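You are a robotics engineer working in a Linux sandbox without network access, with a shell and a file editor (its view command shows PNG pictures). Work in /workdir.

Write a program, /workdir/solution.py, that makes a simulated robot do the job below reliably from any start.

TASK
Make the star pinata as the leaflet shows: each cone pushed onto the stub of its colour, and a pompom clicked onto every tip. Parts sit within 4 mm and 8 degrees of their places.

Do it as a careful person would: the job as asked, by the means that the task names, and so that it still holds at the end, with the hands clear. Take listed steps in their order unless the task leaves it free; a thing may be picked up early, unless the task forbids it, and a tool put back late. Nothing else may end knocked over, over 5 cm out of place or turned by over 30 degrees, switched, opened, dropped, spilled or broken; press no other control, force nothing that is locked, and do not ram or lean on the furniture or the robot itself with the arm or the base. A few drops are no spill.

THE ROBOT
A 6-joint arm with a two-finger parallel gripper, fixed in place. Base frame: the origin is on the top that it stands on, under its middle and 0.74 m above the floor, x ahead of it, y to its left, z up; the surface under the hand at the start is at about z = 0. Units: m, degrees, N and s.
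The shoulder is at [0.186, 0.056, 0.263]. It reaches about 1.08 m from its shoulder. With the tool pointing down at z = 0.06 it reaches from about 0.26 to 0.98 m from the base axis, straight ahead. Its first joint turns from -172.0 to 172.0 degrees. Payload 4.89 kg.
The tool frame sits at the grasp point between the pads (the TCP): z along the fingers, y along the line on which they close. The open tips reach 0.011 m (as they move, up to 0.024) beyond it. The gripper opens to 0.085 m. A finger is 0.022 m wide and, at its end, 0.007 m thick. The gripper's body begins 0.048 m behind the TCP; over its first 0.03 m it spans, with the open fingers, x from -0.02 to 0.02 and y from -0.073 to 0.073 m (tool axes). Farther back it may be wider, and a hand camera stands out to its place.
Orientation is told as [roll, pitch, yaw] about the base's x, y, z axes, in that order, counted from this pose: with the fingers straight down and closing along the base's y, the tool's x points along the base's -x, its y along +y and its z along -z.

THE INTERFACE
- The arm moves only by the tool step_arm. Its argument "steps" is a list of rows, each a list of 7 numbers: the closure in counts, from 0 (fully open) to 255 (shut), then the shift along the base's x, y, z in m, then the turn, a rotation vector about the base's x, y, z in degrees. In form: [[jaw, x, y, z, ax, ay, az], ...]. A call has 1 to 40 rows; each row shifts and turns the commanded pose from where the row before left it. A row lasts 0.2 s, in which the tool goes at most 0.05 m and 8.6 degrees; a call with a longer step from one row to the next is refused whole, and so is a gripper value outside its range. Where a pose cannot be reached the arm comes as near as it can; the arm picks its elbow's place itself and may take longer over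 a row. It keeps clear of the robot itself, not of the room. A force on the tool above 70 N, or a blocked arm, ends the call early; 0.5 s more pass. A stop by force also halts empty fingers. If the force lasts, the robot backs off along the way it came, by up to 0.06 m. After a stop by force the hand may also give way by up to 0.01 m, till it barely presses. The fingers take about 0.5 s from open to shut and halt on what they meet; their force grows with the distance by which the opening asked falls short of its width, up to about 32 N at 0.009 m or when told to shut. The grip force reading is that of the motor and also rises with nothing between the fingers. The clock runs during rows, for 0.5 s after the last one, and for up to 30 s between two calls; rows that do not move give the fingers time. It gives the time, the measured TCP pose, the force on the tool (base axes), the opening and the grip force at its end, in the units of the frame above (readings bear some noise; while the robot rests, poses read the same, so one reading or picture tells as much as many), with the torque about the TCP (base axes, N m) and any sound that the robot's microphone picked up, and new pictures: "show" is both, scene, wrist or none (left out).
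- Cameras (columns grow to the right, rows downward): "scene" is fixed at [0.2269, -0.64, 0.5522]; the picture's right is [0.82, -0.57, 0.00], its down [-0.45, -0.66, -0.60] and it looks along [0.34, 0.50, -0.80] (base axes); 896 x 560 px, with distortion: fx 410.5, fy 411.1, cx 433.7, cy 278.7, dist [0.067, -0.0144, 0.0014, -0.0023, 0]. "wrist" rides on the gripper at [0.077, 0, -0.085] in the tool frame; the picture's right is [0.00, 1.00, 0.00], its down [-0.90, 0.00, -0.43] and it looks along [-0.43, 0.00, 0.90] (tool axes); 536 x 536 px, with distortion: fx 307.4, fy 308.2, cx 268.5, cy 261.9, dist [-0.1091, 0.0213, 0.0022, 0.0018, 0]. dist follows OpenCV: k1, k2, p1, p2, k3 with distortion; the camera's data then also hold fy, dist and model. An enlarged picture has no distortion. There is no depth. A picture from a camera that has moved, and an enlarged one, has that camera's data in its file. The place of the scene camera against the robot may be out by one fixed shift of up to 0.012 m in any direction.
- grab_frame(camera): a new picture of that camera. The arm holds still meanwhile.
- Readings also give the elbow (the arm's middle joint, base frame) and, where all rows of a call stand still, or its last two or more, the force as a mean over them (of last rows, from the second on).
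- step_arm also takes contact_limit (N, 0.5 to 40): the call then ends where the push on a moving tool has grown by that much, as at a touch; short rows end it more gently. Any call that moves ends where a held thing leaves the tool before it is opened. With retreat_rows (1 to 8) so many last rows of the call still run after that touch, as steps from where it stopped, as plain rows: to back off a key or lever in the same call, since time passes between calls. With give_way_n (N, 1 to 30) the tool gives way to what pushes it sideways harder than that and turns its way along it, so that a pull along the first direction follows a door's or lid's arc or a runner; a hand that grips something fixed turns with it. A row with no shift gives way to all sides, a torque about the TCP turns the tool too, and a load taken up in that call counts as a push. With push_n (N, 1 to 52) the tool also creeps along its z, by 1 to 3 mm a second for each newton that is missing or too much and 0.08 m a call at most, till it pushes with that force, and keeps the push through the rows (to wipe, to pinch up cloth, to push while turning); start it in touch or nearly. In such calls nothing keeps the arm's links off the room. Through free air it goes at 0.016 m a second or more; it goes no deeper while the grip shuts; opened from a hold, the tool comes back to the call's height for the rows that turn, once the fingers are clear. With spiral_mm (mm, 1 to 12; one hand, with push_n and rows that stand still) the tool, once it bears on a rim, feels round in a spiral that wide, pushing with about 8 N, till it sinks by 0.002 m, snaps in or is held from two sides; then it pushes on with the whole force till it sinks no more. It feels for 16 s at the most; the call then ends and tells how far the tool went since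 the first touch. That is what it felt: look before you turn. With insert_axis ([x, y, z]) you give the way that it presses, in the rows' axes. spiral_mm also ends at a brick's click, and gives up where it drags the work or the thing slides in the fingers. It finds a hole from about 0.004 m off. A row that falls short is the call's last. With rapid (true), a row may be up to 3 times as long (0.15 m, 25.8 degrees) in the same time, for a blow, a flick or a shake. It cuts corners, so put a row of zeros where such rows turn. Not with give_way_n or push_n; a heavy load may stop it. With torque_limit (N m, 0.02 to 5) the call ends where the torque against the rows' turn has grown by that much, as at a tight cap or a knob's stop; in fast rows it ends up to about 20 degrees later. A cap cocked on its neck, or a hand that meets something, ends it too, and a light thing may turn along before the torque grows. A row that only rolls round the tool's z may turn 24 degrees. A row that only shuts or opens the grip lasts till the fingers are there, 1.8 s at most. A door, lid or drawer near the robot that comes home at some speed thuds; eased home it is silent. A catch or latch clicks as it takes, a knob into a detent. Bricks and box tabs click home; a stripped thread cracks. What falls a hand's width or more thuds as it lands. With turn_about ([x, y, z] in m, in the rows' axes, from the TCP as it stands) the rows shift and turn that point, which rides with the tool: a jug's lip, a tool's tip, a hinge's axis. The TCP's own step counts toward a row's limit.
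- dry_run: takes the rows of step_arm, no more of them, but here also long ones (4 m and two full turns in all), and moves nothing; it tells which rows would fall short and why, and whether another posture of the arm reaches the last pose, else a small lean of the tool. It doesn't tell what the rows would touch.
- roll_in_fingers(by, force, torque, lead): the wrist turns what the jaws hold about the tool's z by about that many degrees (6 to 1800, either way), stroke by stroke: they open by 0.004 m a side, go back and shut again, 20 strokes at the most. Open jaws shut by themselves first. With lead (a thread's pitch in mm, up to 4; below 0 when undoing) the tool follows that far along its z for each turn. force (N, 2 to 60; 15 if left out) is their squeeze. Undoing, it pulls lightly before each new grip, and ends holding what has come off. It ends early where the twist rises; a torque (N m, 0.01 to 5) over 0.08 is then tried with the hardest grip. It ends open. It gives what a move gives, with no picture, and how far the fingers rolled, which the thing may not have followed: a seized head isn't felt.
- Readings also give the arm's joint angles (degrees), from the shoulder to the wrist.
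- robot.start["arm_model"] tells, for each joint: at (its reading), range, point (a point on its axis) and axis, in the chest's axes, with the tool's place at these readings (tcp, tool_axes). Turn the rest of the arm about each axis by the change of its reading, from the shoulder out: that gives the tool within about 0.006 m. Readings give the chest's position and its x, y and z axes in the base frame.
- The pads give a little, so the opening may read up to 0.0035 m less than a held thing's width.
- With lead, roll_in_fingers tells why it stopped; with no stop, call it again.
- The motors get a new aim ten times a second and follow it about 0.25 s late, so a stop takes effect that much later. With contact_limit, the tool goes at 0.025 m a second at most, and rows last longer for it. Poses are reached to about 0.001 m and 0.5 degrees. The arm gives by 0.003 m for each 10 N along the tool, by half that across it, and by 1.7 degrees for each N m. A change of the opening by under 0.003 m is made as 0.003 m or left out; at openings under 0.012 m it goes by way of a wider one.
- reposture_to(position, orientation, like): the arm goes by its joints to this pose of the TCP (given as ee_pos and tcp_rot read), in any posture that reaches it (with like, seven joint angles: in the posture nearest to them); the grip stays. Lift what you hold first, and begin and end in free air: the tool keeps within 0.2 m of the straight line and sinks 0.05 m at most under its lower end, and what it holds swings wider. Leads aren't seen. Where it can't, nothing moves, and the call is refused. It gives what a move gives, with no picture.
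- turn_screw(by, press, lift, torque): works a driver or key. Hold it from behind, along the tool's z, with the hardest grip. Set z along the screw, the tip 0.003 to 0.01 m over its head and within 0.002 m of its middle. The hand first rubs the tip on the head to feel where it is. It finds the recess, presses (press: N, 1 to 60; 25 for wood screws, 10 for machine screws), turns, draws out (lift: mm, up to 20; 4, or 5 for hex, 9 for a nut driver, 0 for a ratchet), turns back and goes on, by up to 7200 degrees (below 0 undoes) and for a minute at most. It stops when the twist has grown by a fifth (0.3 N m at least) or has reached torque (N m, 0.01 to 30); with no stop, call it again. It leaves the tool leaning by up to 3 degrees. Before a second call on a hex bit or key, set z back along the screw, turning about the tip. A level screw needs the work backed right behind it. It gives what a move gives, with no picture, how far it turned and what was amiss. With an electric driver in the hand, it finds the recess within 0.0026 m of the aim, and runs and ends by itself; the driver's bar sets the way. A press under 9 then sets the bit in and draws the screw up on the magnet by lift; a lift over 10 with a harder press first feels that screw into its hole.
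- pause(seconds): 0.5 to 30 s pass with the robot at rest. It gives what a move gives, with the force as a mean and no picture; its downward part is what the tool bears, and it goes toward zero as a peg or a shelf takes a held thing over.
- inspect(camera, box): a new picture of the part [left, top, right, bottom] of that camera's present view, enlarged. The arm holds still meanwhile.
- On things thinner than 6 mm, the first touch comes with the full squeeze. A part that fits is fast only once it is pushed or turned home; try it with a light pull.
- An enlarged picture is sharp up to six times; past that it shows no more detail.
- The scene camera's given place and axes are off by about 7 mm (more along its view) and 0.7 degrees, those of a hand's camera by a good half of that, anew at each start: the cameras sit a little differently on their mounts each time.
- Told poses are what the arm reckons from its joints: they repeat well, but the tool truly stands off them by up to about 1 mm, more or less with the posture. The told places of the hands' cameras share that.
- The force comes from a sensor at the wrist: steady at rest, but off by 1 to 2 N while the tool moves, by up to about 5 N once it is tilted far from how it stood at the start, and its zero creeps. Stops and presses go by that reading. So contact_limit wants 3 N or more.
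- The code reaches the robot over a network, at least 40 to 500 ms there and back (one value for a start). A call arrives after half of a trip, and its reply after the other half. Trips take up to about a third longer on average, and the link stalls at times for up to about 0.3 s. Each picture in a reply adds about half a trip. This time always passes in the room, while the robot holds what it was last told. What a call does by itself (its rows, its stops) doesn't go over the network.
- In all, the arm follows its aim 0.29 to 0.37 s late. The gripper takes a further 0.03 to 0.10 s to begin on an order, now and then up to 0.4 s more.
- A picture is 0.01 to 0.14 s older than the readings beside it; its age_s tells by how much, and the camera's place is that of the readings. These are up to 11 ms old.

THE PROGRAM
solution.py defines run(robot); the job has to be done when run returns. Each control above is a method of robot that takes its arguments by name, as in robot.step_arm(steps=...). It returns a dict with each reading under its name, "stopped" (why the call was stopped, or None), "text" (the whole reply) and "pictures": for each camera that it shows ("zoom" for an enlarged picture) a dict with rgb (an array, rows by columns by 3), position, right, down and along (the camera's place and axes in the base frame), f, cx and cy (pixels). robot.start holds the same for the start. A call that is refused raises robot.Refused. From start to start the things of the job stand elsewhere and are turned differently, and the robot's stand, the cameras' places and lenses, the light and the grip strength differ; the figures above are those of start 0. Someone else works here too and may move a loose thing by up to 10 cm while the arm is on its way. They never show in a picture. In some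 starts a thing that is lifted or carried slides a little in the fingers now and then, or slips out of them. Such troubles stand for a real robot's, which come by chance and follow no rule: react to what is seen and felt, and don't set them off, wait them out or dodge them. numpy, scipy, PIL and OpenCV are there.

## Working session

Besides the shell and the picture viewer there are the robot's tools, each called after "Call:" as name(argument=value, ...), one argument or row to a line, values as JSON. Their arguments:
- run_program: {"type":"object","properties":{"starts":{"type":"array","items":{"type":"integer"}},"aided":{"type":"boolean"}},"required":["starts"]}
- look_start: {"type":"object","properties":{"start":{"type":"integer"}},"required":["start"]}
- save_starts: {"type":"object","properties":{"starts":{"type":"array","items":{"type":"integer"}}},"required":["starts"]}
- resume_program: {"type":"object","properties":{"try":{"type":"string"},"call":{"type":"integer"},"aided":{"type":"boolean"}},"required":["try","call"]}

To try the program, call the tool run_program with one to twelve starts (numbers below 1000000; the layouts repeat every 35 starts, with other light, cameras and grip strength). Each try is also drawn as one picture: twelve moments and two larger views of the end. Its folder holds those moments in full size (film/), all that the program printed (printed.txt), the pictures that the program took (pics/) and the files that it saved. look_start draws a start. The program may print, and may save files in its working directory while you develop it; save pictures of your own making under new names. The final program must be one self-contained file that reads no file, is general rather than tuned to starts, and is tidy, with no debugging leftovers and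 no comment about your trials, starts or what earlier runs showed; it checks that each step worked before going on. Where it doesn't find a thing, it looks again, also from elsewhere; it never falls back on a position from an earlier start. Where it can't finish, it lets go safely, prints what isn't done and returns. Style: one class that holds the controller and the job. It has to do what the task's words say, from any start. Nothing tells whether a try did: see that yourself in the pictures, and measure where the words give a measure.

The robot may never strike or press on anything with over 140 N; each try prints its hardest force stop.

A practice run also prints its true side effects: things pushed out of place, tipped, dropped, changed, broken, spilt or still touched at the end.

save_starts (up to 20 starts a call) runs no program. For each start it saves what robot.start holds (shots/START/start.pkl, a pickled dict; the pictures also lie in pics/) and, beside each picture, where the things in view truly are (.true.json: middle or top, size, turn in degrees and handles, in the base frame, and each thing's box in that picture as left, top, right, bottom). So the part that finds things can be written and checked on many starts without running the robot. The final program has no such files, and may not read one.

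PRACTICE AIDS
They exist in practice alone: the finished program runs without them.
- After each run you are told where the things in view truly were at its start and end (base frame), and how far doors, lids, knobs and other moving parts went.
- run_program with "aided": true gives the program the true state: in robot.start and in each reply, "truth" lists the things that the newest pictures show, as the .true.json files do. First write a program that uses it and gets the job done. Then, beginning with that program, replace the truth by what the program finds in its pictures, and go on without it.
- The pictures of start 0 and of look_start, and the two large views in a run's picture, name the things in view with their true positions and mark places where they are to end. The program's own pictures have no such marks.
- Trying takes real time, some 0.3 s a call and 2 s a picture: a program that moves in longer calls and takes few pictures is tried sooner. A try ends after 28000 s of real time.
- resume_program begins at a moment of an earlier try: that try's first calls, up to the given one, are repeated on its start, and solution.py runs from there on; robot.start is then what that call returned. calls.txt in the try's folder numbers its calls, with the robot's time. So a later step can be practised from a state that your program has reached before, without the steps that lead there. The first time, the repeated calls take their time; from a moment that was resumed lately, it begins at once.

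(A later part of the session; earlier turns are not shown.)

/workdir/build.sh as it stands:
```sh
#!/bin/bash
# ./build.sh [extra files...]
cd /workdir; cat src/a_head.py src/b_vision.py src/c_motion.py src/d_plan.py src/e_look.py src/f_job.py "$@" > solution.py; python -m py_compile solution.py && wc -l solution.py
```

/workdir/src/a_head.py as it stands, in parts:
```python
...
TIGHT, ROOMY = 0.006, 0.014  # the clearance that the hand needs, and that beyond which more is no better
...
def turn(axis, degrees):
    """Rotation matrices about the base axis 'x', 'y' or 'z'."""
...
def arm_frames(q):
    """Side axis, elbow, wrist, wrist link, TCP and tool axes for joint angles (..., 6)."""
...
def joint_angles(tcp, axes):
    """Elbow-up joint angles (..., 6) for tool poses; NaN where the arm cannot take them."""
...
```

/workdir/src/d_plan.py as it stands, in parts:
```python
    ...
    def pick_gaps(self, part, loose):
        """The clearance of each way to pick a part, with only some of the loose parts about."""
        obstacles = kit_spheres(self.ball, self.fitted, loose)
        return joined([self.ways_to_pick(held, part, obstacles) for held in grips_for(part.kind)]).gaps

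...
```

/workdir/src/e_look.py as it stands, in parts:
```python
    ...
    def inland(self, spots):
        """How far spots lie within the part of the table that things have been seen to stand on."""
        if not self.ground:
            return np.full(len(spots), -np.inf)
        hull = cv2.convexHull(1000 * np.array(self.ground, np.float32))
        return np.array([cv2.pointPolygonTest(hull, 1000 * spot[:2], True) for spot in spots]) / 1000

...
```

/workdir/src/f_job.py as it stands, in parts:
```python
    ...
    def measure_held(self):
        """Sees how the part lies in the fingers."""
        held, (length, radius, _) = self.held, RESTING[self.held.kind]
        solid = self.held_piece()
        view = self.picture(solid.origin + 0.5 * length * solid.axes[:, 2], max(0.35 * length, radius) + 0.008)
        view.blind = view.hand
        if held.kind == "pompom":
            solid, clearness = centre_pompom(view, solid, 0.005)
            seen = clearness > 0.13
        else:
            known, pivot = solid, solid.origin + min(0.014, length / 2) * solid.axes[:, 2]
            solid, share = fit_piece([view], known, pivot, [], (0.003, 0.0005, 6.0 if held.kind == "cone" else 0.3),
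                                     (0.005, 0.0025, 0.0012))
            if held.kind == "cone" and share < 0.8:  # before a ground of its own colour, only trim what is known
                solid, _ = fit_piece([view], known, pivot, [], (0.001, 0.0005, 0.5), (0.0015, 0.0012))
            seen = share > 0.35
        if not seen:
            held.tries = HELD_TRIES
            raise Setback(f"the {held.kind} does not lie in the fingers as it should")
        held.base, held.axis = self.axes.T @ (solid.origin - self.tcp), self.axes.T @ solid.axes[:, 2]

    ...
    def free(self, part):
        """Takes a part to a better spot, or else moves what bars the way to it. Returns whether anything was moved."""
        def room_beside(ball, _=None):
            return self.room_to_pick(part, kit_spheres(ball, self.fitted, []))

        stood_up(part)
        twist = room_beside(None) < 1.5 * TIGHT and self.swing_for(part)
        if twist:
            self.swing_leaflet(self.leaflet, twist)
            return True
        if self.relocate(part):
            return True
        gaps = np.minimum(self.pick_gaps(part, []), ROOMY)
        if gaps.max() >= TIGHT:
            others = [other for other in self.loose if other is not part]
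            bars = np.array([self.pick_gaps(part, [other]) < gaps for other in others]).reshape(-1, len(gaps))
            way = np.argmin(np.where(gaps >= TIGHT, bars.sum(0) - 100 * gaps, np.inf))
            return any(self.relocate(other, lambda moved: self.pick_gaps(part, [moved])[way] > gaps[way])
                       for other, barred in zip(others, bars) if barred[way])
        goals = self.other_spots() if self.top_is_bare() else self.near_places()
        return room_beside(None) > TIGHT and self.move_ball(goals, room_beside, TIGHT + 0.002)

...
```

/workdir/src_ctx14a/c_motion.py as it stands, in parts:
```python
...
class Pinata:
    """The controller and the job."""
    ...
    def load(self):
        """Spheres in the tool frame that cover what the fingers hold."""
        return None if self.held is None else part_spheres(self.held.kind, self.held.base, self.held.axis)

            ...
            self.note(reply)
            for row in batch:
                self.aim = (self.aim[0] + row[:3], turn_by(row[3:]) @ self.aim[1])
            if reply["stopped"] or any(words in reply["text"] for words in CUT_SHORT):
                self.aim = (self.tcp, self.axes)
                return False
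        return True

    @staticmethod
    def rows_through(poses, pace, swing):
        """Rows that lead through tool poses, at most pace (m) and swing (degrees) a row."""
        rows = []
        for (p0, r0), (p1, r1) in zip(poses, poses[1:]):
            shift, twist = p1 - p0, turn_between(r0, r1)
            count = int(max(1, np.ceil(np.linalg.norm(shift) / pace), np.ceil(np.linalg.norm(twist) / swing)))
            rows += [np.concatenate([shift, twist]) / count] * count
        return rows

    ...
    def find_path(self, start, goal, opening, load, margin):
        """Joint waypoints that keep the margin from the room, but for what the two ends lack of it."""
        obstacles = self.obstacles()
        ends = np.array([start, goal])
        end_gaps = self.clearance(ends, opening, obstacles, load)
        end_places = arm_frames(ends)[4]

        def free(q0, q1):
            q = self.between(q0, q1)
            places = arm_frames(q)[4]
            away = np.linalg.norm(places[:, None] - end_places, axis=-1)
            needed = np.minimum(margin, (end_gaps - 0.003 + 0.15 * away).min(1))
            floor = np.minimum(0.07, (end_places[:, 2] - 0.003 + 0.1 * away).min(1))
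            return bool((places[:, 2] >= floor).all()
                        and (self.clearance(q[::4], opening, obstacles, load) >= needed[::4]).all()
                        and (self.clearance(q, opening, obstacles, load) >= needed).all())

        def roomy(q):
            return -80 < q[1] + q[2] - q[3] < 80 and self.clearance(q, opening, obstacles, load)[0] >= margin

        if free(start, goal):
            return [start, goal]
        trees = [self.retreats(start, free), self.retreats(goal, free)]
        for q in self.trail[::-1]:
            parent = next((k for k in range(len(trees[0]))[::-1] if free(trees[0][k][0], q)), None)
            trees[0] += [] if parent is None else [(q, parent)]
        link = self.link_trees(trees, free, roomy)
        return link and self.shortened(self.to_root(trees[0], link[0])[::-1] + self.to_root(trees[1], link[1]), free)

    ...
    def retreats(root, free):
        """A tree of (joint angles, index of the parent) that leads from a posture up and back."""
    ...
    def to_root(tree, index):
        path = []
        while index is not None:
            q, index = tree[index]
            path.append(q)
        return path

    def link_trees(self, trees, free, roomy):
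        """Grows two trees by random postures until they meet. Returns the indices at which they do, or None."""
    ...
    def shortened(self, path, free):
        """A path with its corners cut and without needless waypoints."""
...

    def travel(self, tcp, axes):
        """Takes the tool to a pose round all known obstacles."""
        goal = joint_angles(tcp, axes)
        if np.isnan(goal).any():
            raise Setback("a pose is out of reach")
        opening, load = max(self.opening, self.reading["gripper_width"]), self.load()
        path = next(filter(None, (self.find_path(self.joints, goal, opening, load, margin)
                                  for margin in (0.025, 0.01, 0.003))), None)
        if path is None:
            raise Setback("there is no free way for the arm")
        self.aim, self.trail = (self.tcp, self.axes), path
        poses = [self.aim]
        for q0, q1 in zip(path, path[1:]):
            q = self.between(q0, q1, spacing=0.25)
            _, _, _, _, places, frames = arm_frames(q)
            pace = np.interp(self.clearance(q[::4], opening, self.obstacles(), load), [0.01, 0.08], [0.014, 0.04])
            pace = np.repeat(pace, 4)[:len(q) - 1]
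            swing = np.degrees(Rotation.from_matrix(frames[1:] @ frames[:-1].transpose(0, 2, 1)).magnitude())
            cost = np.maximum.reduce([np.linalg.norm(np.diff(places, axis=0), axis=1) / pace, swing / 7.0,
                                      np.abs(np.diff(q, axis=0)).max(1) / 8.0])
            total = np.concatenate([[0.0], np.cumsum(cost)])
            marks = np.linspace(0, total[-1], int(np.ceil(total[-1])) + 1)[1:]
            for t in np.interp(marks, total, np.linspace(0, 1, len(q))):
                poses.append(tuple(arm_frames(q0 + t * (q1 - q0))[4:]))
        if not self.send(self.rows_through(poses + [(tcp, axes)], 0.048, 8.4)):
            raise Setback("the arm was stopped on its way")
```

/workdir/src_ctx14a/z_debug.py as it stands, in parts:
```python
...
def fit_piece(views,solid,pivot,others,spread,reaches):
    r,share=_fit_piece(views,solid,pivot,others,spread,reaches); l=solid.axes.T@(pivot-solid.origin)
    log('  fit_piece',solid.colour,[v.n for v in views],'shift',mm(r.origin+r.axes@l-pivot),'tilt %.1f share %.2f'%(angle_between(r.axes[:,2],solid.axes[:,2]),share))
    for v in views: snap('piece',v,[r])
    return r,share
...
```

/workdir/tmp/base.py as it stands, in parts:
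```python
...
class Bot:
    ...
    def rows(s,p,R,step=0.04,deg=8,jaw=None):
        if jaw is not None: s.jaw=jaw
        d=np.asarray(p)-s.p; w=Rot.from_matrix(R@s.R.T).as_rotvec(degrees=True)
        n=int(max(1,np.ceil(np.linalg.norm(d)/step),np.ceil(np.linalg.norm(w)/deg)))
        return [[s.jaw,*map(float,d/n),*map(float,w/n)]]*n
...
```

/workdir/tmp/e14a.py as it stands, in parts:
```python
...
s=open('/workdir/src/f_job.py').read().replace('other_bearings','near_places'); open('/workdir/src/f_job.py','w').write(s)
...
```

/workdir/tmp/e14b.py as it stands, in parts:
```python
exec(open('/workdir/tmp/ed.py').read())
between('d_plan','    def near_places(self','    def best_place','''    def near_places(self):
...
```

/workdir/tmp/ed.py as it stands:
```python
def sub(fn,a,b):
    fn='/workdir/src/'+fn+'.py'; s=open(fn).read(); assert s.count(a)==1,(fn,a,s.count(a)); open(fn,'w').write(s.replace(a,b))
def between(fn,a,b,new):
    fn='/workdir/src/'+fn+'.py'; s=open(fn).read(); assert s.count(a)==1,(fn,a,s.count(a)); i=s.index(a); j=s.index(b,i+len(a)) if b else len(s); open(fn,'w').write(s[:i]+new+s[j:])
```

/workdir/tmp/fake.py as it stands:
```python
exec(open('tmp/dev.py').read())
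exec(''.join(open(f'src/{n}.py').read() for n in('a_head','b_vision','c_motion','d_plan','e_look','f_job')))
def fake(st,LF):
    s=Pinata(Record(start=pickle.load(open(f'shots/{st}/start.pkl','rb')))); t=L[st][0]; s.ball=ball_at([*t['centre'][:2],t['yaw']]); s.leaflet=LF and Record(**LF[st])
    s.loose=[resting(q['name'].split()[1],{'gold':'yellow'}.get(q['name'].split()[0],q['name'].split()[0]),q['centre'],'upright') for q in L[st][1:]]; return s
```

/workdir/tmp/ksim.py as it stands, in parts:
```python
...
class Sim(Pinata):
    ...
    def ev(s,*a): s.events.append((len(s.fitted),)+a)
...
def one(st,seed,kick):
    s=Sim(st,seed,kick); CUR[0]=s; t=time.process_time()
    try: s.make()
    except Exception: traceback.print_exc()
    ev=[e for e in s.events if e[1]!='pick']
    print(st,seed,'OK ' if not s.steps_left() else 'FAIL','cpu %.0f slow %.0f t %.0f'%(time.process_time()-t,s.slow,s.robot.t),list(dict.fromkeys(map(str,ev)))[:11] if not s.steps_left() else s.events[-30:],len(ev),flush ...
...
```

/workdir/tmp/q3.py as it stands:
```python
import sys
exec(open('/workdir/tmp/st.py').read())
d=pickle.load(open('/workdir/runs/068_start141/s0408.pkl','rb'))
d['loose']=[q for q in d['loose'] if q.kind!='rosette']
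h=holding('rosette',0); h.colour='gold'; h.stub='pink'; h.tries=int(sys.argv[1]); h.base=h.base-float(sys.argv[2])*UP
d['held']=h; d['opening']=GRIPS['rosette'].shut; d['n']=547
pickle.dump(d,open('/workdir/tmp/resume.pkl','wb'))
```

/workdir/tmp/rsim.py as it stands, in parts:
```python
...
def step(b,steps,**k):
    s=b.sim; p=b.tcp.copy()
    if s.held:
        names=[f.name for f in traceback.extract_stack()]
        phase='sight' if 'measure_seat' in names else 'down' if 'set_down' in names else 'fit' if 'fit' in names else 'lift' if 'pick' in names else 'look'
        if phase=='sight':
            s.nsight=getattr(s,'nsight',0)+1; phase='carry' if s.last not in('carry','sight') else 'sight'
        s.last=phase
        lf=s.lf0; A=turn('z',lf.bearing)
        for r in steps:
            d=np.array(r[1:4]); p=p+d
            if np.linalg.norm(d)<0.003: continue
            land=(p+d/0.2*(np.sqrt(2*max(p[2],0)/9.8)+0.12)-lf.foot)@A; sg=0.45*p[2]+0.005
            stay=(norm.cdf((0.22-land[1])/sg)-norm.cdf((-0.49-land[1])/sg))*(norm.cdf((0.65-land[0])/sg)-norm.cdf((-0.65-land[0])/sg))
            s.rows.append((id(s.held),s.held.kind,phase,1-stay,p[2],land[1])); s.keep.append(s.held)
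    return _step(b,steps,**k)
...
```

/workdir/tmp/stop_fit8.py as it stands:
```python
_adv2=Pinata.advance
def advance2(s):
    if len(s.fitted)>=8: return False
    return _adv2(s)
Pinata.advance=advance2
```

```bash
cd /workdir && cat > tmp/q5.py <<'EOF'
import glob,re,os
for d in sorted(glob.glob('/workdir/runs/0[56][0-9]_*')):
    if not os.path.exists(d+'/log.txt') or d.split('/')[-1]<'051': continue
    T=open(d+'/log.txt').read()
    for blk in re.split(r'\n(?=\[\d+\] fit \()',T)[1:]:
        blk=blk.split('---- call')[0]; head=blk.split('\n')[0]
        if 'cone' not in head: continue
        fp=re.findall(r'fit_piece \w+ \[(\d+)\] shift (\[.*?\]) tilt (\S+) share (\S+)',blk); sl=re.findall(r'slide (\S+)/(\S+) (\w+)',blk)
        odd=any(float(f[3])<0.7 or max(abs(x) for x in eval(f[1]))>2.5 for f in fp) or any(s[0]=='None' or abs(float(s[0])-20)>2.5 for s in sl) or 'SETBACK' in blk
        if odd: print(d.split('/')[-1],head[head.index('('):],fp,sl,re.findall(r'SETBACK ([^\[]*)',blk),os.path.exists(d+'/v%03d.pkl'%int(fp[0][0])) if fp else '')
EOF
python tmp/q5.py | cut -c1-330
```

```text
051_start61 ('cone', 'red') [('37', '[-0.7, 0.1, 0.3]', '0.6', '1.00'), ('40', '[0.8, 0.1, -1.5]', '0.7', '0.67')] [('19.9', '20.0', 'True')] [] True
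051_start61 ('cone', 'blue') [('69', '[0.2, -0.9, 0.1]', '1.0', '0.91'), ('72', '[-0.2, 0.6, -0.9]', '0.4', '0.50')] [('20.6', '20.0', 'True')] [] True
052_start11 ('cone', 'green') [('49', '[0.3, -0.1, 0.2]', '0.3', '0.83')] [] ['the cone has slipped from the fingers '] True
052_start11 ('cone', 'red') [('54', '[0.7, 1.0, 0.2]', '0.6', '0.60'), ('57', '[1.1, 1.3, 0.1]', '0.4', '0.55')] [('19.8', '20.0', 'True')] [] True
052_start16 ('cone', 'red') [('38', '[-0.5, 0.3, 0.4]', '0.6', '1.00')] [] ['the cone has slipped from the fingers '] True
052_start16 ('cone', 'red') [('44', '[0.1, -0.2, 0.1]', '0.4', '0.63'), ('47', '[-0.1, 0.1, 1.0]', '0.2', '0.96')] [('20.9', '20.0', 'True')] [] True
052_start17 ('cone', 'blue') [('78', '[0.2, -1.3, 0.3]', '0.7', '0.99')] [] ['the cone has slipped from the fingers '] True
052_start17 ('cone', 'blue') [('101', '[1.3, 0.7, 5.0]', '2.6', '0.90'), ('104', '[-0.1, 0.6, 0.1]', '0.5', '0.83')] [('24.7', '20.0', 'True')] [] True
052_start5 ('cone', 'red') [('39', '[0.5, -0.5, 0.2]', '0.4', '0.99')] [] ['the cone has slipped from the fingers '] True
052_start5 ('cone', 'red') [('57', '[-0.3, -1.4, 4.2]', '0.6', '0.98'), ('60', '[0.3, -1.1, 0.7]', '0.5', '0.88')] [('22.4', '20.0', 'True')] [] True
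052_start5 ('cone', 'pink') [('97', '[0.8, -0.3, 0.0]', '0.6', '0.68')] [] ['the ball is not where it was '] True
052_start9 ('cone', 'purple') [('59', '[0.5, -0.8, 0.2]', '0.7', '0.90')] [] ['the cone has slipped from the fingers '] True
052_start9 ('cone', 'purple') [('68', '[1.3, 1.4, 5.0]', '3.2', '0.72'), ('71', '[0.4, 0.8, -0.9]', '2.4', '0.77')] [('24.2', '20.0', 'True')] [] True
053_start100 ('cone', 'red') [('85', '[1.3, 0.1, 0.3]', '0.6', '0.98'), ('88', '[-0.3, 0.0, -0.1]', '0.4', '0.60')] [('19.8', '20.0', 'True')] [] True
053_start83 ('cone', 'red') [('58', '[-0.3, 0.8, 0.2]', '1.1', '0.96')] [] ['there is no room for the hand '] True
053_start83 ('cone', 'red') [('61', '[-0.3, 1.3, -0.1]', '0.6', '0.89')] [] ['there is no room for the hand '] True
053_start83 ('cone', 'red') [('64', '[-0.1, -0.0, 0.2]', '0.1', '0.85')] [] ['there is no room for the hand '] True
053_start83 ('cone', 'red') [('70', '[1.2, -0.9, 0.4]', '0.6', '0.99'), ('73', '[-0.7, 0.3, -1.3]', '1.0', '0.69')] [('20.1', '20.0', 'True')] [] True
053_start86 ('cone', 'purple') [('46', '[-0.1, 0.6, 0.2]', '0.8', '1.00'), ('49', '[-0.2, 0.0, -0.1]', '0.6', '0.62')] [('20.9', '20.0', 'True')] [] True
053_start95 ('cone', 'purple') [('50', '[-0.1, 0.4, 0.4]', '0.7', '0.82'), ('53', '[0.0, 0.1, 0.5]', '1.0', '0.53')] [('19.7', '20.0', 'True')] [] True
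056_start112 ('cone', 'red') [('102', '[-0.6, 0.4, 0.2]', '0.3', '0.91'), ('105', '[-0.1, 1.1, -1.1]', '0.1', '0.54')] [('21.0', '20.0', 'True')] [] True
056_start112 ('cone', 'blue') [('135', '[-0.7, 1.0, 0.2]', '1.1', '0.67'), ('138', '[-0.6, -0.4, -0.6]', '0.6', '0.90')] [('20.1', '20.0', 'True')] [] True
056_start71 ('cone', 'green') [('37', '[0.2, -0.7, 0.2]', '0.4', '0.94'), ('40', '[0.9, 0.7, 3.8]', '0.3', '1.00')] [('19.6', '20.0', 'True')] [] True
056_start74 ('cone', 'purple') [('55', '[-0.4, 0.6, 0.2]', '0.8', '0.63'), ('58', '[0.3, 0.1, -0.2]', '0.2', '0.72')] [('20.4', '20.0', 'True')] [] True
056_start82 ('cone', 'red') [('54', '[-0.2, 1.0, 0.2]', '1.0', '0.97'), ('57', '[-0.6, -0.7, 3.1]', '3.5', '0.69')] [('16.7', '20.0', 'True')] [] True
056_start84 ('cone', 'yellow') [('142', '[-0.3, -0.5, 0.1]', '0.8', '0.99'), ('145', '[-0.2, 0.4, 0.4]', '0.4', '0.68')] [('20.2', '20.0', 'True')] [] True
057_start82 ('cone', 'red') [('76', '[0.6, 0.6, 0.4]', '0.8', '1.00'), ('79', '[-0.6, 0.2, -0.2]', '0.2', '0.64'), ('79', '[-0.6, 0.3, -0.2]', '0.2', '0.64')] [('21.0', '20.0', 'True')] [] True
058_start84 ('cone', 'yellow') [('76', '[0.4, -0.7, 0.1]', '0.7', '0.97'), ('79', '[0.0, 0.1, 0.9]', '0.3', '0.75'), ('79', '[0.1, 0.2, 0.8]', '0.1', '0.63')] [('20.2', '20.0', 'True')] [] True
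058_start90 ('cone', 'blue') [('82', '[-0.7, 0.6, 0.1]', '1.4', '0.75'), ('82', '[-0.3, 0.4, 0.3]', '0.9', '0.60'), ('85', '[-0.5, -0.1, -0.3]', '0.3', '0.99')] [('20.9', '20.0', 'True')] [] True
058_start92 ('cone', 'red') [('40', '[1.2, 0.4, 0.3]', '0.5', '0.99'), ('43', '[-0.4, 0.4, -0.4]', '1.1', '0.73'), ('43', '[-0.5, 0.1, -0.6]', '0.6', '0.66')] [('19.2', '20.0', 'True')] [] True
058_start92 ('cone', 'purple') [('51', '[0.6, -0.4, 0.3]', '1.0', '1.00')] [] ['the cone has slipped from the fingers '] True
058_start96 ('cone', 'blue') [('69', '[-0.3, -0.9, 0.3]', '0.7', '0.93'), ('72', '[-0.0, -1.1, 0.9]', '0.6', '0.56'), ('72', '[-0.2, -0.9, 0.5]', '0.3', '0.56')] [('20.0', '20.0', 'True')] [] True
061_start110 ('cone', 'green') [('51', '[0.6, -1.1, 0.2]', '0.6', '0.94'), ('54', '[-1.0, 0.2, -1.3]', '0.4', '0.52'), ('54', '[-0.4, -0.1, -0.9]', '0.1', '0.53')] [('20.2', '20.0', 'True')] [] True
061_start110 ('cone', 'yellow') [('59', '[-0.4, -0.4, 0.2]', '0.5', '1.00')] [] ['the cone has slipped from the fingers '] True
063_start117 ('cone', 'red') [('29', '[-0.8, -0.7, 0.5]', '1.0', '1.00'), ('32', '[-0.7, 0.3, -1.1]', '3.1', '0.59'), ('32', '[-0.4, 0.4, -0.7]', '0.3', '0.48')] [('19.7', '20.0', 'True')] [] True
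063_start117 ('cone', 'blue') [('69', '[0.5, 0.4, 0.2]', '0.8', '0.85'), ('72', '[-0.6, 0.5, 0.4]', '0.7', '0.59'), ('72', '[-0.6, 0.5, 0.2]', '0.6', '0.48')] [('20.4', '20.0', 'True')] [] True
063_start118 ('cone', 'red') [('74', '[-0.2, -0.8, 0.2]', '0.4', '0.64'), ('74', '[-0.2, -0.6, 0.3]', '0.3', '0.70'), ('77', '[-3.7, -0.7, -4.4]', '4.1', '0.60'), ('77', '[0.1, 0.0, 0.4]', '0.1', '0.52')] [('19.8', '20.0', 'True')] [] True
063_start119 ('cone', 'purple') [('49', '[-0.4, -0.8, 0.2]', '0.6', '0.99'), ('52', '[-0.2, 0.2, 0.4]', '4.6', '0.69'), ('52', '[0.3, 0.3, 0.7]', '0.5', '0.56')] [('20.7', '20.0', 'True')] [] True
063_start121 ('cone', 'purple') [('45', '[-1.0, -0.7, 0.3]', '0.5', '0.91'), ('48', '[0.2, 0.1, 0.1]', '0.3', '0.52'), ('48', '[0.2, 0.1, 0.0]', '0.2', '0.51')] [('20.5', '20.0', 'True')] [] True
063_start123 ('cone', 'purple') [('42', '[0.7, 0.6, 0.2]', '0.3', '0.71'), ('42', '[0.4, 0.4, 0.2]', '0.1', '0.70'), ('45', '[0.8, -0.5, 0.4]', '0.4', '0.72'), ('45', '[0.7, -0.3, 0.3]', '0.3', '0.69')] [('19.7', '20.0', 'True')] [] True
063_start123 ('cone', 'orange') [('66', '[-0.3, -0.4, 0.3]', '0.4', '0.99'), ('69', '[1.0, 0.3, -0.3]', '3.6', '0.78'), ('69', '[0.6, 0.3, 0.3]', '0.3', '0.49')] [('20.7', '20.0', 'True')] [] True
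063_start124 ('cone', 'red') [('49', '[-0.7, 0.4, 0.2]', '0.8', '0.88'), ('52', '[-1.6, -0.4, 1.9]', '2.0', '0.71'), ('52', '[0.2, -0.0, 0.0]', '0.3', '0.63')] [('20.7', '20.0', 'True')] [] True
063_start124 ('cone', 'yellow') [('57', '[0.5, 0.0, 0.2]', '0.6', '0.99'), ('60', '[0.2, 0.1, 0.3]', '5.3', '0.71'), ('60', '[0.0, 0.2, 0.9]', '0.4', '0.56')] [('24.5', '20.0', 'True')] [] True
063_start125 ('cone', 'blue') [('71', '[0.3, -1.5, 0.4]', '0.6', '0.87'), ('74', '[0.0, -0.0, -0.0]', '0.5', '0.53'), ('74', '[-0.1, -0.0, -0.2]', '0.3', '0.54')] [('19.9', '20.0', 'True')] [] True
065_start129 ('cone', 'green') [('49', '[0.8, -0.1, 0.1]', '0.8', '0.84'), ('52', '[0.8, -0.2, -0.6]', '0.4', '0.80'), ('52', '[0.8, -0.1, -0.5]', '0.3', '0.68')] [('20.4', '20.0', 'True')] [] True
065_start130 ('cone', 'purple') [('45', '[-0.0, 0.2, 0.4]', '0.6', '1.00'), ('48', '[0.2, -0.5, -1.0]', '0.4', '0.73'), ('48', '[0.3, -0.4, -0.9]', '0.2', '0.47')] [('19.7', '20.0', 'True')] [] True
065_start131 ('cone', 'blue') [('69', '[-0.7, -1.6, 0.3]', '0.8', '0.78'), ('69', '[-0.7, -1.1, 0.5]', '0.4', '0.82'), ('72', '[-0.1, 0.2, 0.5]', '0.4', '0.47'), ('72', '[-0.0, 0.1, 0.4]', '0.3', '0.49')] [('21.3', '20.0', 'True')] [] True
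065_start135 ('cone', 'red') [('83', '[0.2, 0.1, 0.1]', '0.8', '0.79'), ('83', '[-0.1, 0.2, 0.2]', '0.5', '0.65'), ('86', '[-0.0, -0.2, 0.3]', '1.0', '0.56'), ('86', '[0.1, 0.5, -0.1]', '0.4', '0.44')] [('21.2', '20.0', 'True')] [] True
065_start135 ('cone', 'purple') [('91', '[0.6, -0.5, 0.2]', '0.7', '0.99'), ('94', '[1.0, 0.3, 0.5]', '0.3', '0.66'), ('94', '[0.8, 0.3, 0.4]', '0.1', '0.65')] [('20.5', '20.0', 'True')] [] True
065_start136 ('cone', 'red') [('41', '[-1.2, 0.2, 0.2]', '0.7', '0.63'), ('41', '[-0.7, 0.3, 0.3]', '0.3', '0.64'), ('44', '[0.5, 0.2, 3.1]', '3.2', '0.61'), ('44', '[-0.2, 0.3, -0.4]', '0.2', '0.39')] [('19.2', '20.0', 'True')] [] True
065_start136 ('cone', 'green') [('49', '[-1.1, -0.3, 3.4]', '5.6', '0.82'), ('52', '[-1.2, 0.8, 0.6]', '0.2', '0.88')] [('22.8', '20.0', 'True')] [] True
065_start147 ('cone', 'purple') [('52', '[1.1, 0.3, 0.3]', '1.1', '0.69'), ('52', '[0.4, -0.1, 0.4]', '0.6', '0.70'), ('55', '[0.8, 0.7, -0.8]', '0.5', '0.93')] [('19.2', '20.0', 'True')] [] True
068_start165 ('cone', 'purple') [('45', '[0.3, 0.1, 0.2]', '0.5', '0.75'), ('45', '[0.3, 0.0, 0.1]', '0.2', '0.58'), ('48', '[0.9, -0.2, -0.2]', '0.4', '0.55'), ('48', '[0.5, -0.1, 0.1]', '0.1', '0.54')] [('20.1', '20.0', 'True')] [] True
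```

```bash
cd /workdir && cat > tmp/e14c.py <<'EOF'
exec(open('/workdir/tmp/ed.py').read())
sub('f_job','''            seen = share > 0.35
''','''            elif held.kind == "rosette" and share < 0.62:  # it may have slid up between the fingers
                solid, share = fit_piece([view], known, pivot, [], (0.004, 0.005, 0.3), (0.007, 0.005, 0.0025, 0.0012))
            seen = share > 0.35
''')
EOF
python tmp/e14c.py; ./build.sh; python tmp/lint.py | tail -1; python tmp/q3.py 3 0.007;  ./build.sh src/z_debug.py tmp/stop_fit8.py
```

```text
2087 solution.py
long lines []
2222 solution.py
```

Call:
resume_program(
  try="067_start141",
  call=547,
)

```text
start 141: the program ran to its end; ended at 1101 s after 115 calls; force stops 0; side effects: none; picture: runs/072_start141/film.png
truly, at the start (base frame, m): pinata ball middle [0.523, -0.483, 0.092], turned -45.0 degrees; red cone middle [0.353, -0.493, 0.05], turned -86.0 degrees; yellow cone middle [0.475, -0.956, 0.05], turned -41.0 degrees; blue cone middle [0.399, -0.244, 0.05], turned -155.0 degrees; orange cone middle [0.337, -0.79, 0.05], turned -107.0 degrees; green cone middle [0.371, -0.37, 0.05], turned 115.0 degrees; purple cone middle [0.282, -0.699, 0.05], turned 20.0 degrees; pink cone middle [0.546, -0.252, 0.05], turned 125.0 degrees; gold rosette middle [0.486, -0.732, 0.005], turned 118.0 degrees; white pompom middle [0.478, -0.826, 0.013], turned 72.0 degrees; white pompom middle [0.563, -0.705, 0.013], turned 123.0 degrees; white pompom middle [0.407, -0.782, 0.013], turned -70.0 degrees; white pompom middle [0.446, -0.113, 0.013], turned -86.0 degrees; white pompom middle [0.306, -0.416, 0.013], turned 51.0 degrees; white pompom middle [0.245, -0.328, 0.013], turned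 -117.0 degrees; white pompom middle [0.373, -0.147, 0.013], turned -51.0 degrees
truly, at the end (base frame, m): pinata ball middle [0.504, -0.461, 0.092], turned -14.0 degrees; red cone middle [0.606, -0.488, 0.117], turned -115.0 degrees; yellow cone middle [0.577, -0.386, 0.117], turned 93.0 degrees; blue cone middle [0.474, -0.36, 0.117], turned -153.0 degrees; orange cone middle [0.402, -0.436, 0.118], turned -106.0 degrees; green cone middle [0.43, -0.536, 0.117], turned -49.0 degrees; purple cone middle [0.532, -0.562, 0.118], turned 23.0 degrees; pink cone middle [0.504, -0.461, 0.213], turned 124.0 degrees; gold rosette middle [0.503, -0.461, 0.159], turned 105.0 degrees; white pompom middle [0.478, -0.826, 0.013], turned 72.0 degrees; white pompom middle [0.563, -0.705, 0.013], turned 123.0 degrees; white pompom middle [0.407, -0.782, 0.013], turned -70.0 degrees; white pompom middle [0.446, -0.113, 0.013], turned -86.0 degrees; white pompom middle [0.306, -0.416, 0.013], turned 51.0 degrees; white pompom middle [0.245, -0.328, 0.013], turned -117.0 degrees; white pompom middle [0.373, -0.147, 0.013], turned -51.0 degrees
fitted 8 clicked 0 setbacks 0 pics 88 cpu 7
```

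```bash
cd /workdir && cut -c1-250 runs/072_start141/log.txt
```

```text
[913] ---- call 547 fitted 6 clicked 0
[926] set_down -> [444.4, -661.8]
[933] look_at_ball -> (74, [504.4, -460.7], 345.7, 9)
[938] pick ('rosette', 'gold', 'upright', [445.6, -660.3], 0, ('pink',))
[942]   refit 76 [-1.4, -0.5] share 0.82 upright 0
[950]   landing 0.5 rosette 0
[952] pick -> (0.0532, 24.9)
[952] fit ('rosette', 'pink')
[954]   fit_piece gold [77] shift [0.3, 0.3, 0.3] tilt 0.1 share 0.93
[964]   fit_piece pink [78, 79] shift [0.0, -0.2, 0.6] tilt 0.1 share 0.83
[966]   fit_piece gold [80] shift [0.5, 0.1, 0.3] tilt 0.1 share 0.91
[1010]   slide 28.8/29.0 True end(h,v) [0.6, 0.1] 13(0.1,-1.3):-0.7(0.6,0.9) 29(-0.3,-0.4):-0.7(1.2,-0.3) 32(0.7,-0.1):2.5(0.1,1.0) 32(0.6,0.1):4.2(0.6,-1.7)
[1013] ---- call 607 fitted 7 clicked 0
[1020] look_at_ball -> (82, [504.4, -460.5], 345.7, 8)
[1025] pick ('cone', 'pink', 'upright', [548.0, -251.5], 52, ('pink',))
[1034]   refit 84 [-0.6, 0.6] share 0.99 upright 0
[1042]   landing 1.0 cone 52
[1044] pick -> (0.04, 7.9)
[1044] fit ('cone', 'pink')
[1046]   fit_piece pink [85] shift [-0.2, 0.9, 0.5] tilt 0.7 share 0.99
[1055]   fit_piece pink [86, 87] shift [0.1, 0.6, 0.3] tilt 0.4 share 0.93
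[1057]   fit_piece pink [88] shift [0.0, -0.1, 0.3] tilt 0.3 share 0.94
[1098]   slide 19.5/20.0 True end(h,v) [0.1, -1.6] 3(-0.1,-1.0):0.0(-1.1,-0.1) 4(-0.1,0.0):0.8(0.0,-0.7) 5(0.3,-1.2):1.4(-0.2,-0.0) 6(0.4,-0.5):0.5(1.0,-1.7) 8(0.1,-1.2):1.2(1.8,1.8) 16(0.8,-0.6):0.8(-0.9,-2.6) 22(0.1,-1.5):3.4(0.0,0.6) 22(0.1,-1.6):
```

```bash
cd /workdir && ./build.sh && python - <<'EOF'
s=open('/workdir/tmp/rsim.py').read()
s=s.replace("s.rows.append((id(s.held),s.held.kind,phase,1-stay,p[2],land[1]))","s.rows.append((id(s.held),s.held.kind,phase,1-stay,p[2],land[1],((p-lf.foot)@A)[0],((p-lf.foot)@A)[1],s.inland([p])[0]))")
s=s.replace("    n+=1;","    pickle.dump((s.rows,s.b0,b1,(np.pad(s.ground,((0,0),(0,1)))-s.lf0.foot)@turn('z',s.lf0.bearing)),open(f'/workdir/tmp/rows/{os.environ.get(\"TAG\",\"a\")}_{st}.pkl','wb'))\n    n+=1;")
open('/workdir/tmp/rsim.py','w').write(s)
EOF
mkdir -p tmp/rows; cat > tmp/rall.sh <<'EOF'
#!/bin/bash
# rall.sh tag kick seed
cd /workdir; export OMP_NUM_THREADS=1 TAG=$1
python tmp/rsim.py $2 $3 $(seq 0 2 34) > tmp/r_$1_a.txt 2>&1 &
python tmp/rsim.py $2 $3 $(seq 1 2 33) > tmp/r_$1_b.txt 2>&1; wait
cat tmp/r_$1_a.txt tmp/r_$1_b.txt | grep -E "FAIL|Error|^\{|SB" | cut -c1-330
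EOF
chmod +x tmp/rall.sh; time tmp/rall.sh base 0 0
```

```text
2087 solution.py
Still running in the background as job /tmp/bash_jobs.1000/88dfdc1e2016 (pid 6136).
```

```bash
cd /workdir && cat /tmp/bash_jobs.1000/88dfdc1e2016/stdout; cat > tmp/rplot.py <<'EOF'
import sys,pickle,numpy as np,cv2
tag=sys.argv[1]; ims=[]
for st in map(int,sys.argv[2:]):
    rows,b0,b1,g=pickle.load(open(f'/workdir/tmp/rows/{tag}_{st}.pkl','rb'))
    im=np.full((400,560,3),255,np.uint8); P=lambda u,v:(int(280+400*u),int(110-400*v))
    cv2.rectangle(im,P(-.65,.22),P(.65,-.49),(0,0,0),1); cv2.line(im,P(-.21,0),P(.21,0),(0,0,0),3)
    cv2.polylines(im,[cv2.convexHull(np.array([P(*q[:2]) for q in g]))],True,(0,160,0),1)
    cv2.circle(im,P(*b1),22,(200,0,200),1); cv2.circle(im,P(*b1),66,(200,0,200),1)
    last=None
    for r in rows:
        c=(0,0,int(min(255,r[4]*700))) if r[2]=='carry' else (255,150,0) if r[2]=='sight' else (0,200,200)
        if last and last[0]==r[0]: cv2.line(im,P(*last[6:8]),P(*r[6:8]),c,1)
        last=r
    z=np.array([r[4] for r in rows if r[2]=='carry']); cv2.putText(im,'%d z %.2f %.2f %.2f'%(st,*np.percentile(z,[50,90,100])),(5,15),0,.5,(0,0,0),1); ims.append(im)
while len(ims)%3: ims.append(ims[0]*0)
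cv2.imwrite('/workdir/tmp/a.png',np.vstack([np.hstack(ims[i:i+3]) for i in range(0,len(ims),3)]))
EOF
python tmp/rplot.py base 1 18 32 12 4 29
```

```text
2087 solution.py
30 OK risk 0.066 ball [-0.08 -0.27] [-0.08 -0.27] carries 17 rows 756 t 652 [('SB', 'there is no spot to set the cone down')]
{'lift': 0.0004, 'cone': 0.0196, 'all': 0.0731, 'down': 0.0021, 'pompom': 0.0506, 'carry': 0.0398, 'sight': 0.018, 'fit': 0.0124, 'rosette': 0.0029, 'carries': 16.5556, 'rows': 643.1667, 'rowrisk': 46.5463, 'look': 0.0004}
7 OK risk 0.120 ball [ 0.1  -0.27] [-0.03 -0.3 ] carries 29 rows 1050 t 1060 [('SHIFT', 80), ('SHIFT', 57), ('SB', 'there is no spot to set the cone down'), ('SB', 'there is no spot to set the cone down'), ('SB', 'there is no spot to set the cone down'), ('SB', 'there is no spot to set the cone down')]
{'lift': 0.0005, 'cone': 0.0228, 'all': 0.0632, 'carry': 0.0301, 'sight': 0.0181, 'fit': 0.012, 'rosette': 0.0016, 'pompom': 0.0388, 'carries': 17.1176, 'rows': 650.2941, 'rowrisk': 39.249, 'down': 0.0014, 'look': 0.0011}
```

View /workdir/tmp/a.png

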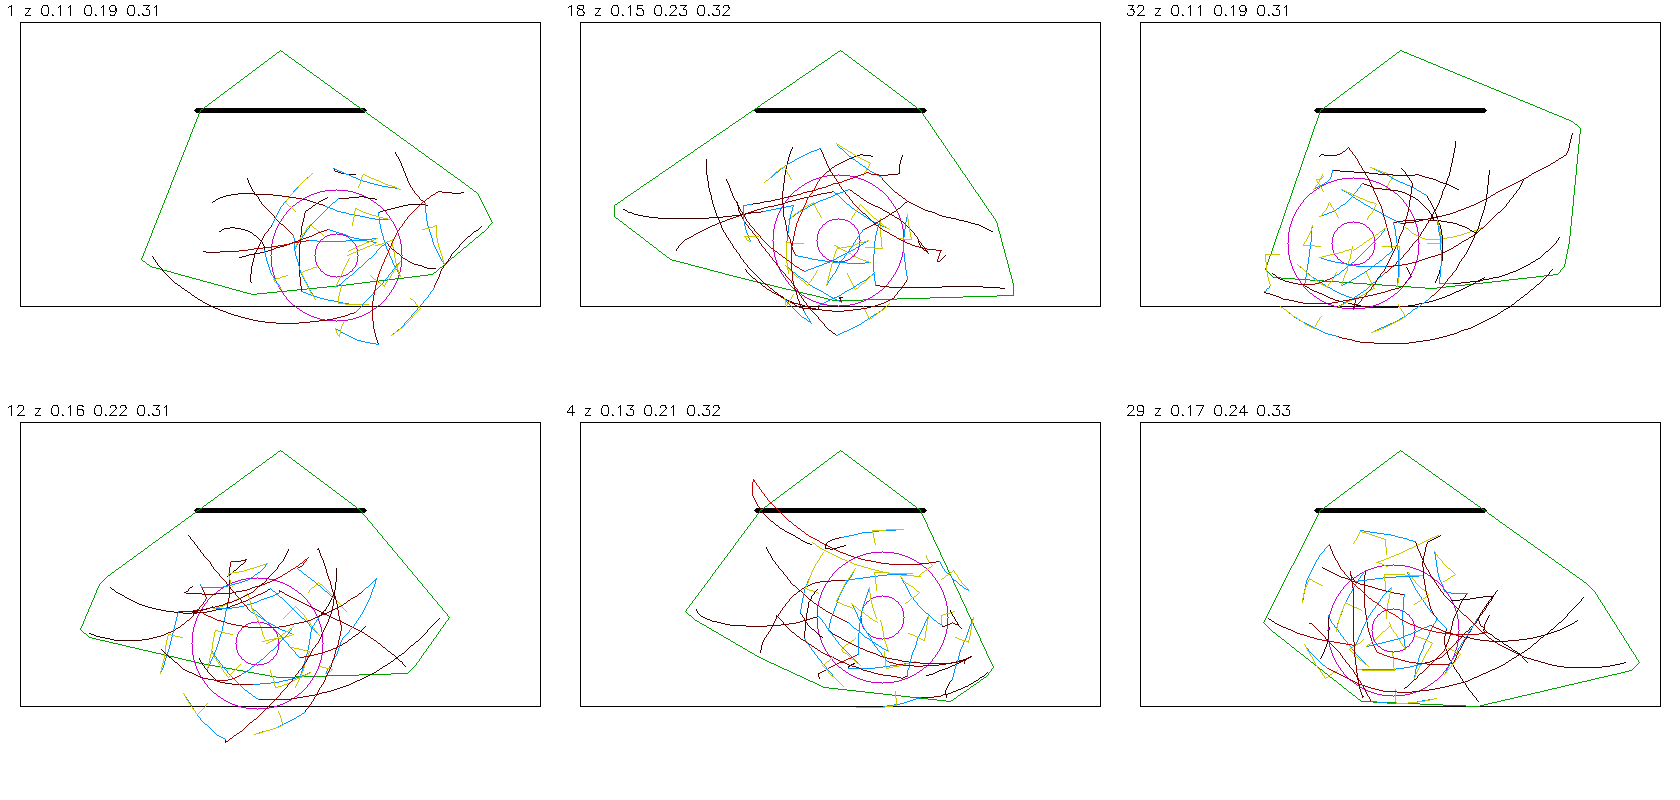

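```bash
cd /workdir && cp -r src src_ctx14b && cat > tmp/kev.py <<'EOF'
import sys
exec(open('/workdir/tmp/ksim.py').read().split("if __name__=='__main__'")[0])
_rel=Pinata.relocate
def relocate(s,part,*a):
    f=sys._getframe(1).f_code.co_name; p=part.spot.copy(); s.ev('REL',f,part.kind,part.colour,(1e3*(p-s.ball.centre[:2])).round().tolist())
    r=_rel(s,part,*a); r and s.ev('  to',(1e3*(s.loose[-1].spot-s.ball.centre[:2])).round().tolist()); return r
Pinata.relocate=relocate
_bp=Pinata.best_place
def best_place(s,*a):
    t=time.process_time(); r=_bp(s,*a); s.ev('GOAL',r and ((1e3*(r[0].centre-s.ball.centre)[:2]).round().tolist(),round(r[0].bearing-s.ball.bearing),round(s.inland([r[0].centre])[0],3)),round(s.inland([s.ball.centre])[0],3),'cpu %.0f'%(time.process_time()-t)); return r
Pinata.best_place=best_place
for st in sys.argv[3:]:
    s=one(int(st),int(sys.argv[2]),float(sys.argv[1]))
    for e in s.events:
        if e[1] not in('pick','DOWN'): print('  ',*e)
EOF
OMP_NUM_THREADS=1 python tmp/kev.py 0 0 7 | cut -c1-170
```

```text
7 0 OK  cpu 66 slow 1 t 1060 ["(0, 'REL', 'free', 'cone', 'blue', [367.0, 115.0])", "(0, 'GOAL', ([-80.0, 0.0], 20, np.float64(0.113)), np.float64(0.109), 'cpu 6')", "(0,
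   0 REL free cone blue [367.0, 115.0]
   0 GOAL ([-80.0, 0.0], 20, np.float64(0.113)) 0.109 cpu 6
   0 SHIFT 80 20
   0 REL free cone green [407.0, 31.0]
   0   to [101.0, 193.0]
   0 REL free pompom white [426.0, -65.0]
   0 GOAL ([-40.0, -40.0], 10, np.float64(0.076)) 0.113 cpu 17
   0 SHIFT 57 10
   0 REL free cone yellow [-24.0, 154.0]
   0   to [5.0, 254.0]
   0 REL free cone orange [-80.0, 68.0]
   0   to [-249.0, 86.0]
   0 REL free pompom white [466.0, -25.0]
   0 REL <genexpr> cone red [350.0, 47.0]
   0 SB there is no spot to set the cone down ['relocate', 'set_down', 'set_down']
   0 REL free pompom white [466.0, -25.0]
   0 REL <genexpr> cone pink [268.0, 62.0]
   0 SB there is no spot to set the cone down ['relocate', 'set_down', 'set_down']
   0 REL free pompom white [466.0, -25.0]
   0 REL <genexpr> cone red [197.0, 88.0]
   0 SB there is no spot to set the cone down ['relocate', 'set_down', 'set_down']
   0 REL free pompom white [466.0, -25.0]
   0 REL <genexpr> cone red [170.0, 17.0]
   0 SB there is no spot to set the cone down ['relocate', 'set_down', 'set_down']
   0 REL free pompom white [466.0, -25.0]
   0 REL <genexpr> cone red [190.0, 23.0]
   0 SB there is no spot to set the cone down ['relocate', 'set_down', 'set_down']
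   0 REL free pompom white [466.0, -25.0]
   0 REL <genexpr> cone red [190.0, 29.0]
   0 SB there is no spot to set the cone down ['relocate', 'set_down', 'set_down']
   0 REL free pompom white [466.0, -25.0]
   0 REL <genexpr> cone red [203.0, 31.0]
   0 SB there is no spot to set the cone down ['relocate', 'set_down', 'set_down']
   0 REL free pompom white [466.0, -25.0]
   0 REL <genexpr> cone red [210.0, 71.0]
   0 SB there is no spot to set the cone down ['relocate', 'set_down', 'set_down']
   0 REL free pompom white [466.0, -25.0]
   0   to [255.0, 79.0]
   0 GOAL ([-20.0, 0.0], 10, np.float64(0.077)) 0.076 cpu 1
   0 SHIFT 20 10
```

```bash
cd /workdir && cat > tmp/e14d.py <<'EOF'
exec(open('/workdir/tmp/ed.py').read())
sub('f_job','gaps = np.minimum(self.pick_gaps(part, []), ROOMY)\n','gaps = np.minimum(self.pick_gaps(part, []), ROOMY) - 0.0001\n')
EOF
python tmp/e14d.py; OMP_NUM_THREADS=1 python tmp/kev.py 0 0 7 30 | cut -c1-170
```

```text
7 0 OK  cpu 44 slow 1 t 831 ["(0, 'REL', 'free', 'cone', 'blue', [367.0, 115.0])", "(0, 'GOAL', ([-80.0, 0.0], 20, np.float64(0.113)), np.float64(0.109), 'cpu 6')", "(0, 
   0 REL free cone blue [367.0, 115.0]
   0 GOAL ([-80.0, 0.0], 20, np.float64(0.113)) 0.109 cpu 6
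   0 SHIFT 80 20
   0 REL free cone green [407.0, 31.0]
   0   to [101.0, 193.0]
   0 REL free pompom white [426.0, -65.0]
   0 GOAL ([-40.0, -40.0], 10, np.float64(0.076)) 0.113 cpu 19
   0 SHIFT 57 10
   0 REL free cone yellow [-24.0, 154.0]
   0   to [5.0, 254.0]
   0 REL free cone orange [-80.0, 68.0]
   0   to [-249.0, 86.0]
   0 REL free pompom white [466.0, -25.0]
   0 REL <genexpr> cone red [350.0, 47.0]
   0   to [171.0, 153.0]
   0 REL free pompom white [466.0, -25.0]
   0 REL <genexpr> cone pink [268.0, 62.0]
   0   to [245.0, 33.0]
   0 REL free pompom white [466.0, -25.0]
   0   to [355.0, 79.0]
   0 GOAL ([-20.0, 0.0], 10, np.float64(0.077)) 0.076 cpu 1
   0 SHIFT 20 10
   14 GOAL ([0.0, 0.0], -20, np.float64(0.068)) 0.068 cpu 0
   14 TURN 0 -20
30 0 OK  cpu 14 slow 0 t 632 ["(0, 'REL', 'free', 'pompom', 'white', [522.0, -137.0])", "(0, 'REL', '<genexpr>', 'cone', 'blue', [458.0, -157.0])", "(0, 'DOWN', 'cone', N
   0 REL free pompom white [522.0, -137.0]
   0 REL <genexpr> cone blue [458.0, -157.0]
   0   to [289.0, -140.0]
   0 REL free pompom white [522.0, -137.0]
   0   to [310.0, 145.0]
```

```bash
cd /workdir && cat > tmp/e14e.py <<'EOF'
exec(open('/workdir/tmp/ed.py').read())
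between('c_motion','''        if free(start, goal):
            return [start, goal]''','    @staticmethod\n    def retreats','''        path = [start, goal]
        if not free(start, goal):
            trees = [self.retreats(start, free), self.retreats(goal, free)]
            for q in self.trail[::-1]:
                parent = next((k for k in range(len(trees[0]))[::-1] if free(trees[0][k][0], q)), None)
                trees[0] += [] if parent is None else [(q, parent)]
            link = self.link_trees(trees, free, roomy)
            if not link:
                return None
            path = self.shortened(self.to_root(trees[0], link[0])[::-1] + self.to_root(trees[1], link[1]), free)
        return self.bent_inland(path, free) if self.held and margin > ROOMY else path

''')
sub('c_motion','''    def travel(self, tcp, axes):''','''    def bent_inland(self, path, free):
        """A path for a held part, bent away from the table's edge."""
        def exposure(waypoints):
            places = arm_frames(np.vstack([self.between(*leg) for leg in zip(waypoints, waypoints[1:])]))[4]
            safety = (self.inland(places[1:]) + 0.03) / (0.27 * np.maximum(places[1:, 2], 0.13))
            return np.linalg.norm(np.diff(places, axis=0), axis=1) @ (0.02 + 1 / (1 + np.exp(safety)))

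        least = exposure(path)
        for _ in range(60):
            i, j = sorted(self.random.choice(len(path), 2, replace=False))
            tcp, axes = arm_frames(path[i] + self.random.uniform(0.2, 0.8) * (path[j] - path[i]))[4:]
            q = joint_angles(tcp + self.random.normal(0, (0.06, 0.06, 0.03)), axes)
            bent = path[:i + 1] + [q] + path[j:]
            if not np.isnan(q).any() and exposure(bent) < least - 0.004 and free(path[i], q) and free(q, path[j]):
                path, least = bent, exposure(bent)
        return path

    def travel(self, tcp, axes):''')
EOF
python tmp/e14e.py; ./build.sh; python tmp/lint.py | tail -2; cat > tmp/rsub.sh <<'EOF'
#!/bin/bash
cd /workdir; export OMP_NUM_THREADS=1 TAG=$1
python tmp/rsim.py 0 0 1 18 32 12 22 > tmp/r_$1_a.txt 2>&1 &
python tmp/rsim.py 0 0 3 21 4 29 26 > tmp/r_$1_b.txt 2>&1; wait
cat tmp/r_$1_a.txt tmp/r_$1_b.txt | cut -c1-250
EOF
chmod +x tmp/rsub.sh; cat tmp/r_base_[ab].txt | grep -E "^(1|18|32|12|22|3|21|4|29|26) " | cut -c1-110; time tmp/rsub.sh bend
```

```text
2107 solution.py
long funcs []
long lines []
4 OK risk 0.051 ball [ 0.1  -0.24] [ 0.11 -0.27] carries 17 rows 634 t 633 [('SHIFT', 40)]
12 OK risk 0.094 ball [-0.   -0.37] [-0.06 -0.33] carries 15 rows 665 t 600 [('SHIFT', 57)]
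18 OK risk 0.120 ball [-0.01 -0.34] [-0.   -0.33] carries 15 rows 652 t 585 []
22 OK risk 0.099 ball [ 0.03 -0.32] [ 0.05 -0.3 ] carries 17 rows 650 t 617 [('SHIFT', 0)]
26 OK risk 0.098 ball [ 0.08 -0.33] [ 0.08 -0.31] carries 15 rows 625 t 573 [('SHIFT', 0)]
32 OK risk 0.147 ball [-0.12 -0.32] [-0.12 -0.33] carries 16 rows 626 t 592 [('SHIFT', 20)]
1 OK risk 0.117 ball [ 0.15 -0.39] [ 0.14 -0.36] carries 15 rows 570 t 592 [('SHIFT', 28)]
3 OK risk 0.112 ball [-0.02 -0.33] [-0.02 -0.32] carries 15 rows 579 t 561 []
21 OK risk 0.153 ball [-0.2  -0.38] [-0.22 -0.4 ] carries 15 rows 596 t 555 []
29 OK risk 0.055 ball [-0.05 -0.26] [-0.02 -0.3 ] carries 16 rows 621 t 606 [('SHIFT', 28)]
1 OK risk 0.110 ball [ 0.15 -0.39] [ 0.14 -0.36] carries 15 rows 581 t 597 [('SHIFT', 28)]
18 OK risk 0.110 ball [-0.01 -0.34] [-0.   -0.33] carries 15 rows 665 t 587 []
32 OK risk 0.115 ball [-0.12 -0.32] [-0.12 -0.33] carries 16 rows 643 t 596 [('SHIFT', 20)]
12 OK risk 0.091 ball [-0.   -0.37] [-0.06 -0.33] carries 15 rows 686 t 604 [('SHIFT', 57)]
22 OK risk 0.076 ball [ 0.03 -0.32] [ 0.05 -0.3 ] carries 17 rows 664 t 621 [('SHIFT', 0)]
{'lift': 0.0003, 'cone': 0.0355, 'all': 0.1003, 'carry': 0.0453, 'sight': 0.0313, 'fit': 0.0234, 'rosette': 0.0038, 'pompom': 0.0611, 'carries': 15.6, 'rows': 647.8, 'rowrisk': 65.3557, 'down': 0.0}
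3 OK risk 0.090 ball [-0.02 -0.33] [-0.02 -0.32] carries 15 rows 590 t 560 []
21 OK risk 0.161 ball [-0.2  -0.38] [-0.22 -0.4 ] carries 15 rows 607 t 559 []
4 OK risk 0.044 ball [ 0.1  -0.24] [ 0.11 -0.27] carries 17 rows 612 t 634 [('SHIFT', 40)]
29 OK risk 0.050 ball [-0.05 -0.26] [-0.02 -0.3 ] carries 16 rows 627 t 605 [('SHIFT', 28)]
26 OK risk 0.092 ball [ 0.08 -0.33] [ 0.08 -0.31] carries 15 rows 630 t 575 [('SHIFT', 0)]
{'lift': 0.0007, 'cone': 0.0272, 'all': 0.0874, 'carry': 0.039, 'sight': 0.0277, 'fit': 0.02, 'rosette': 0.0034, 'pompom': 0.0568, 'carries': 15.6, 'rows': 613.2, 'rowrisk': 55.565, 'down': 0.0}
real	2m44.042s
user	3m57.994s
sys	0m0.830s
```

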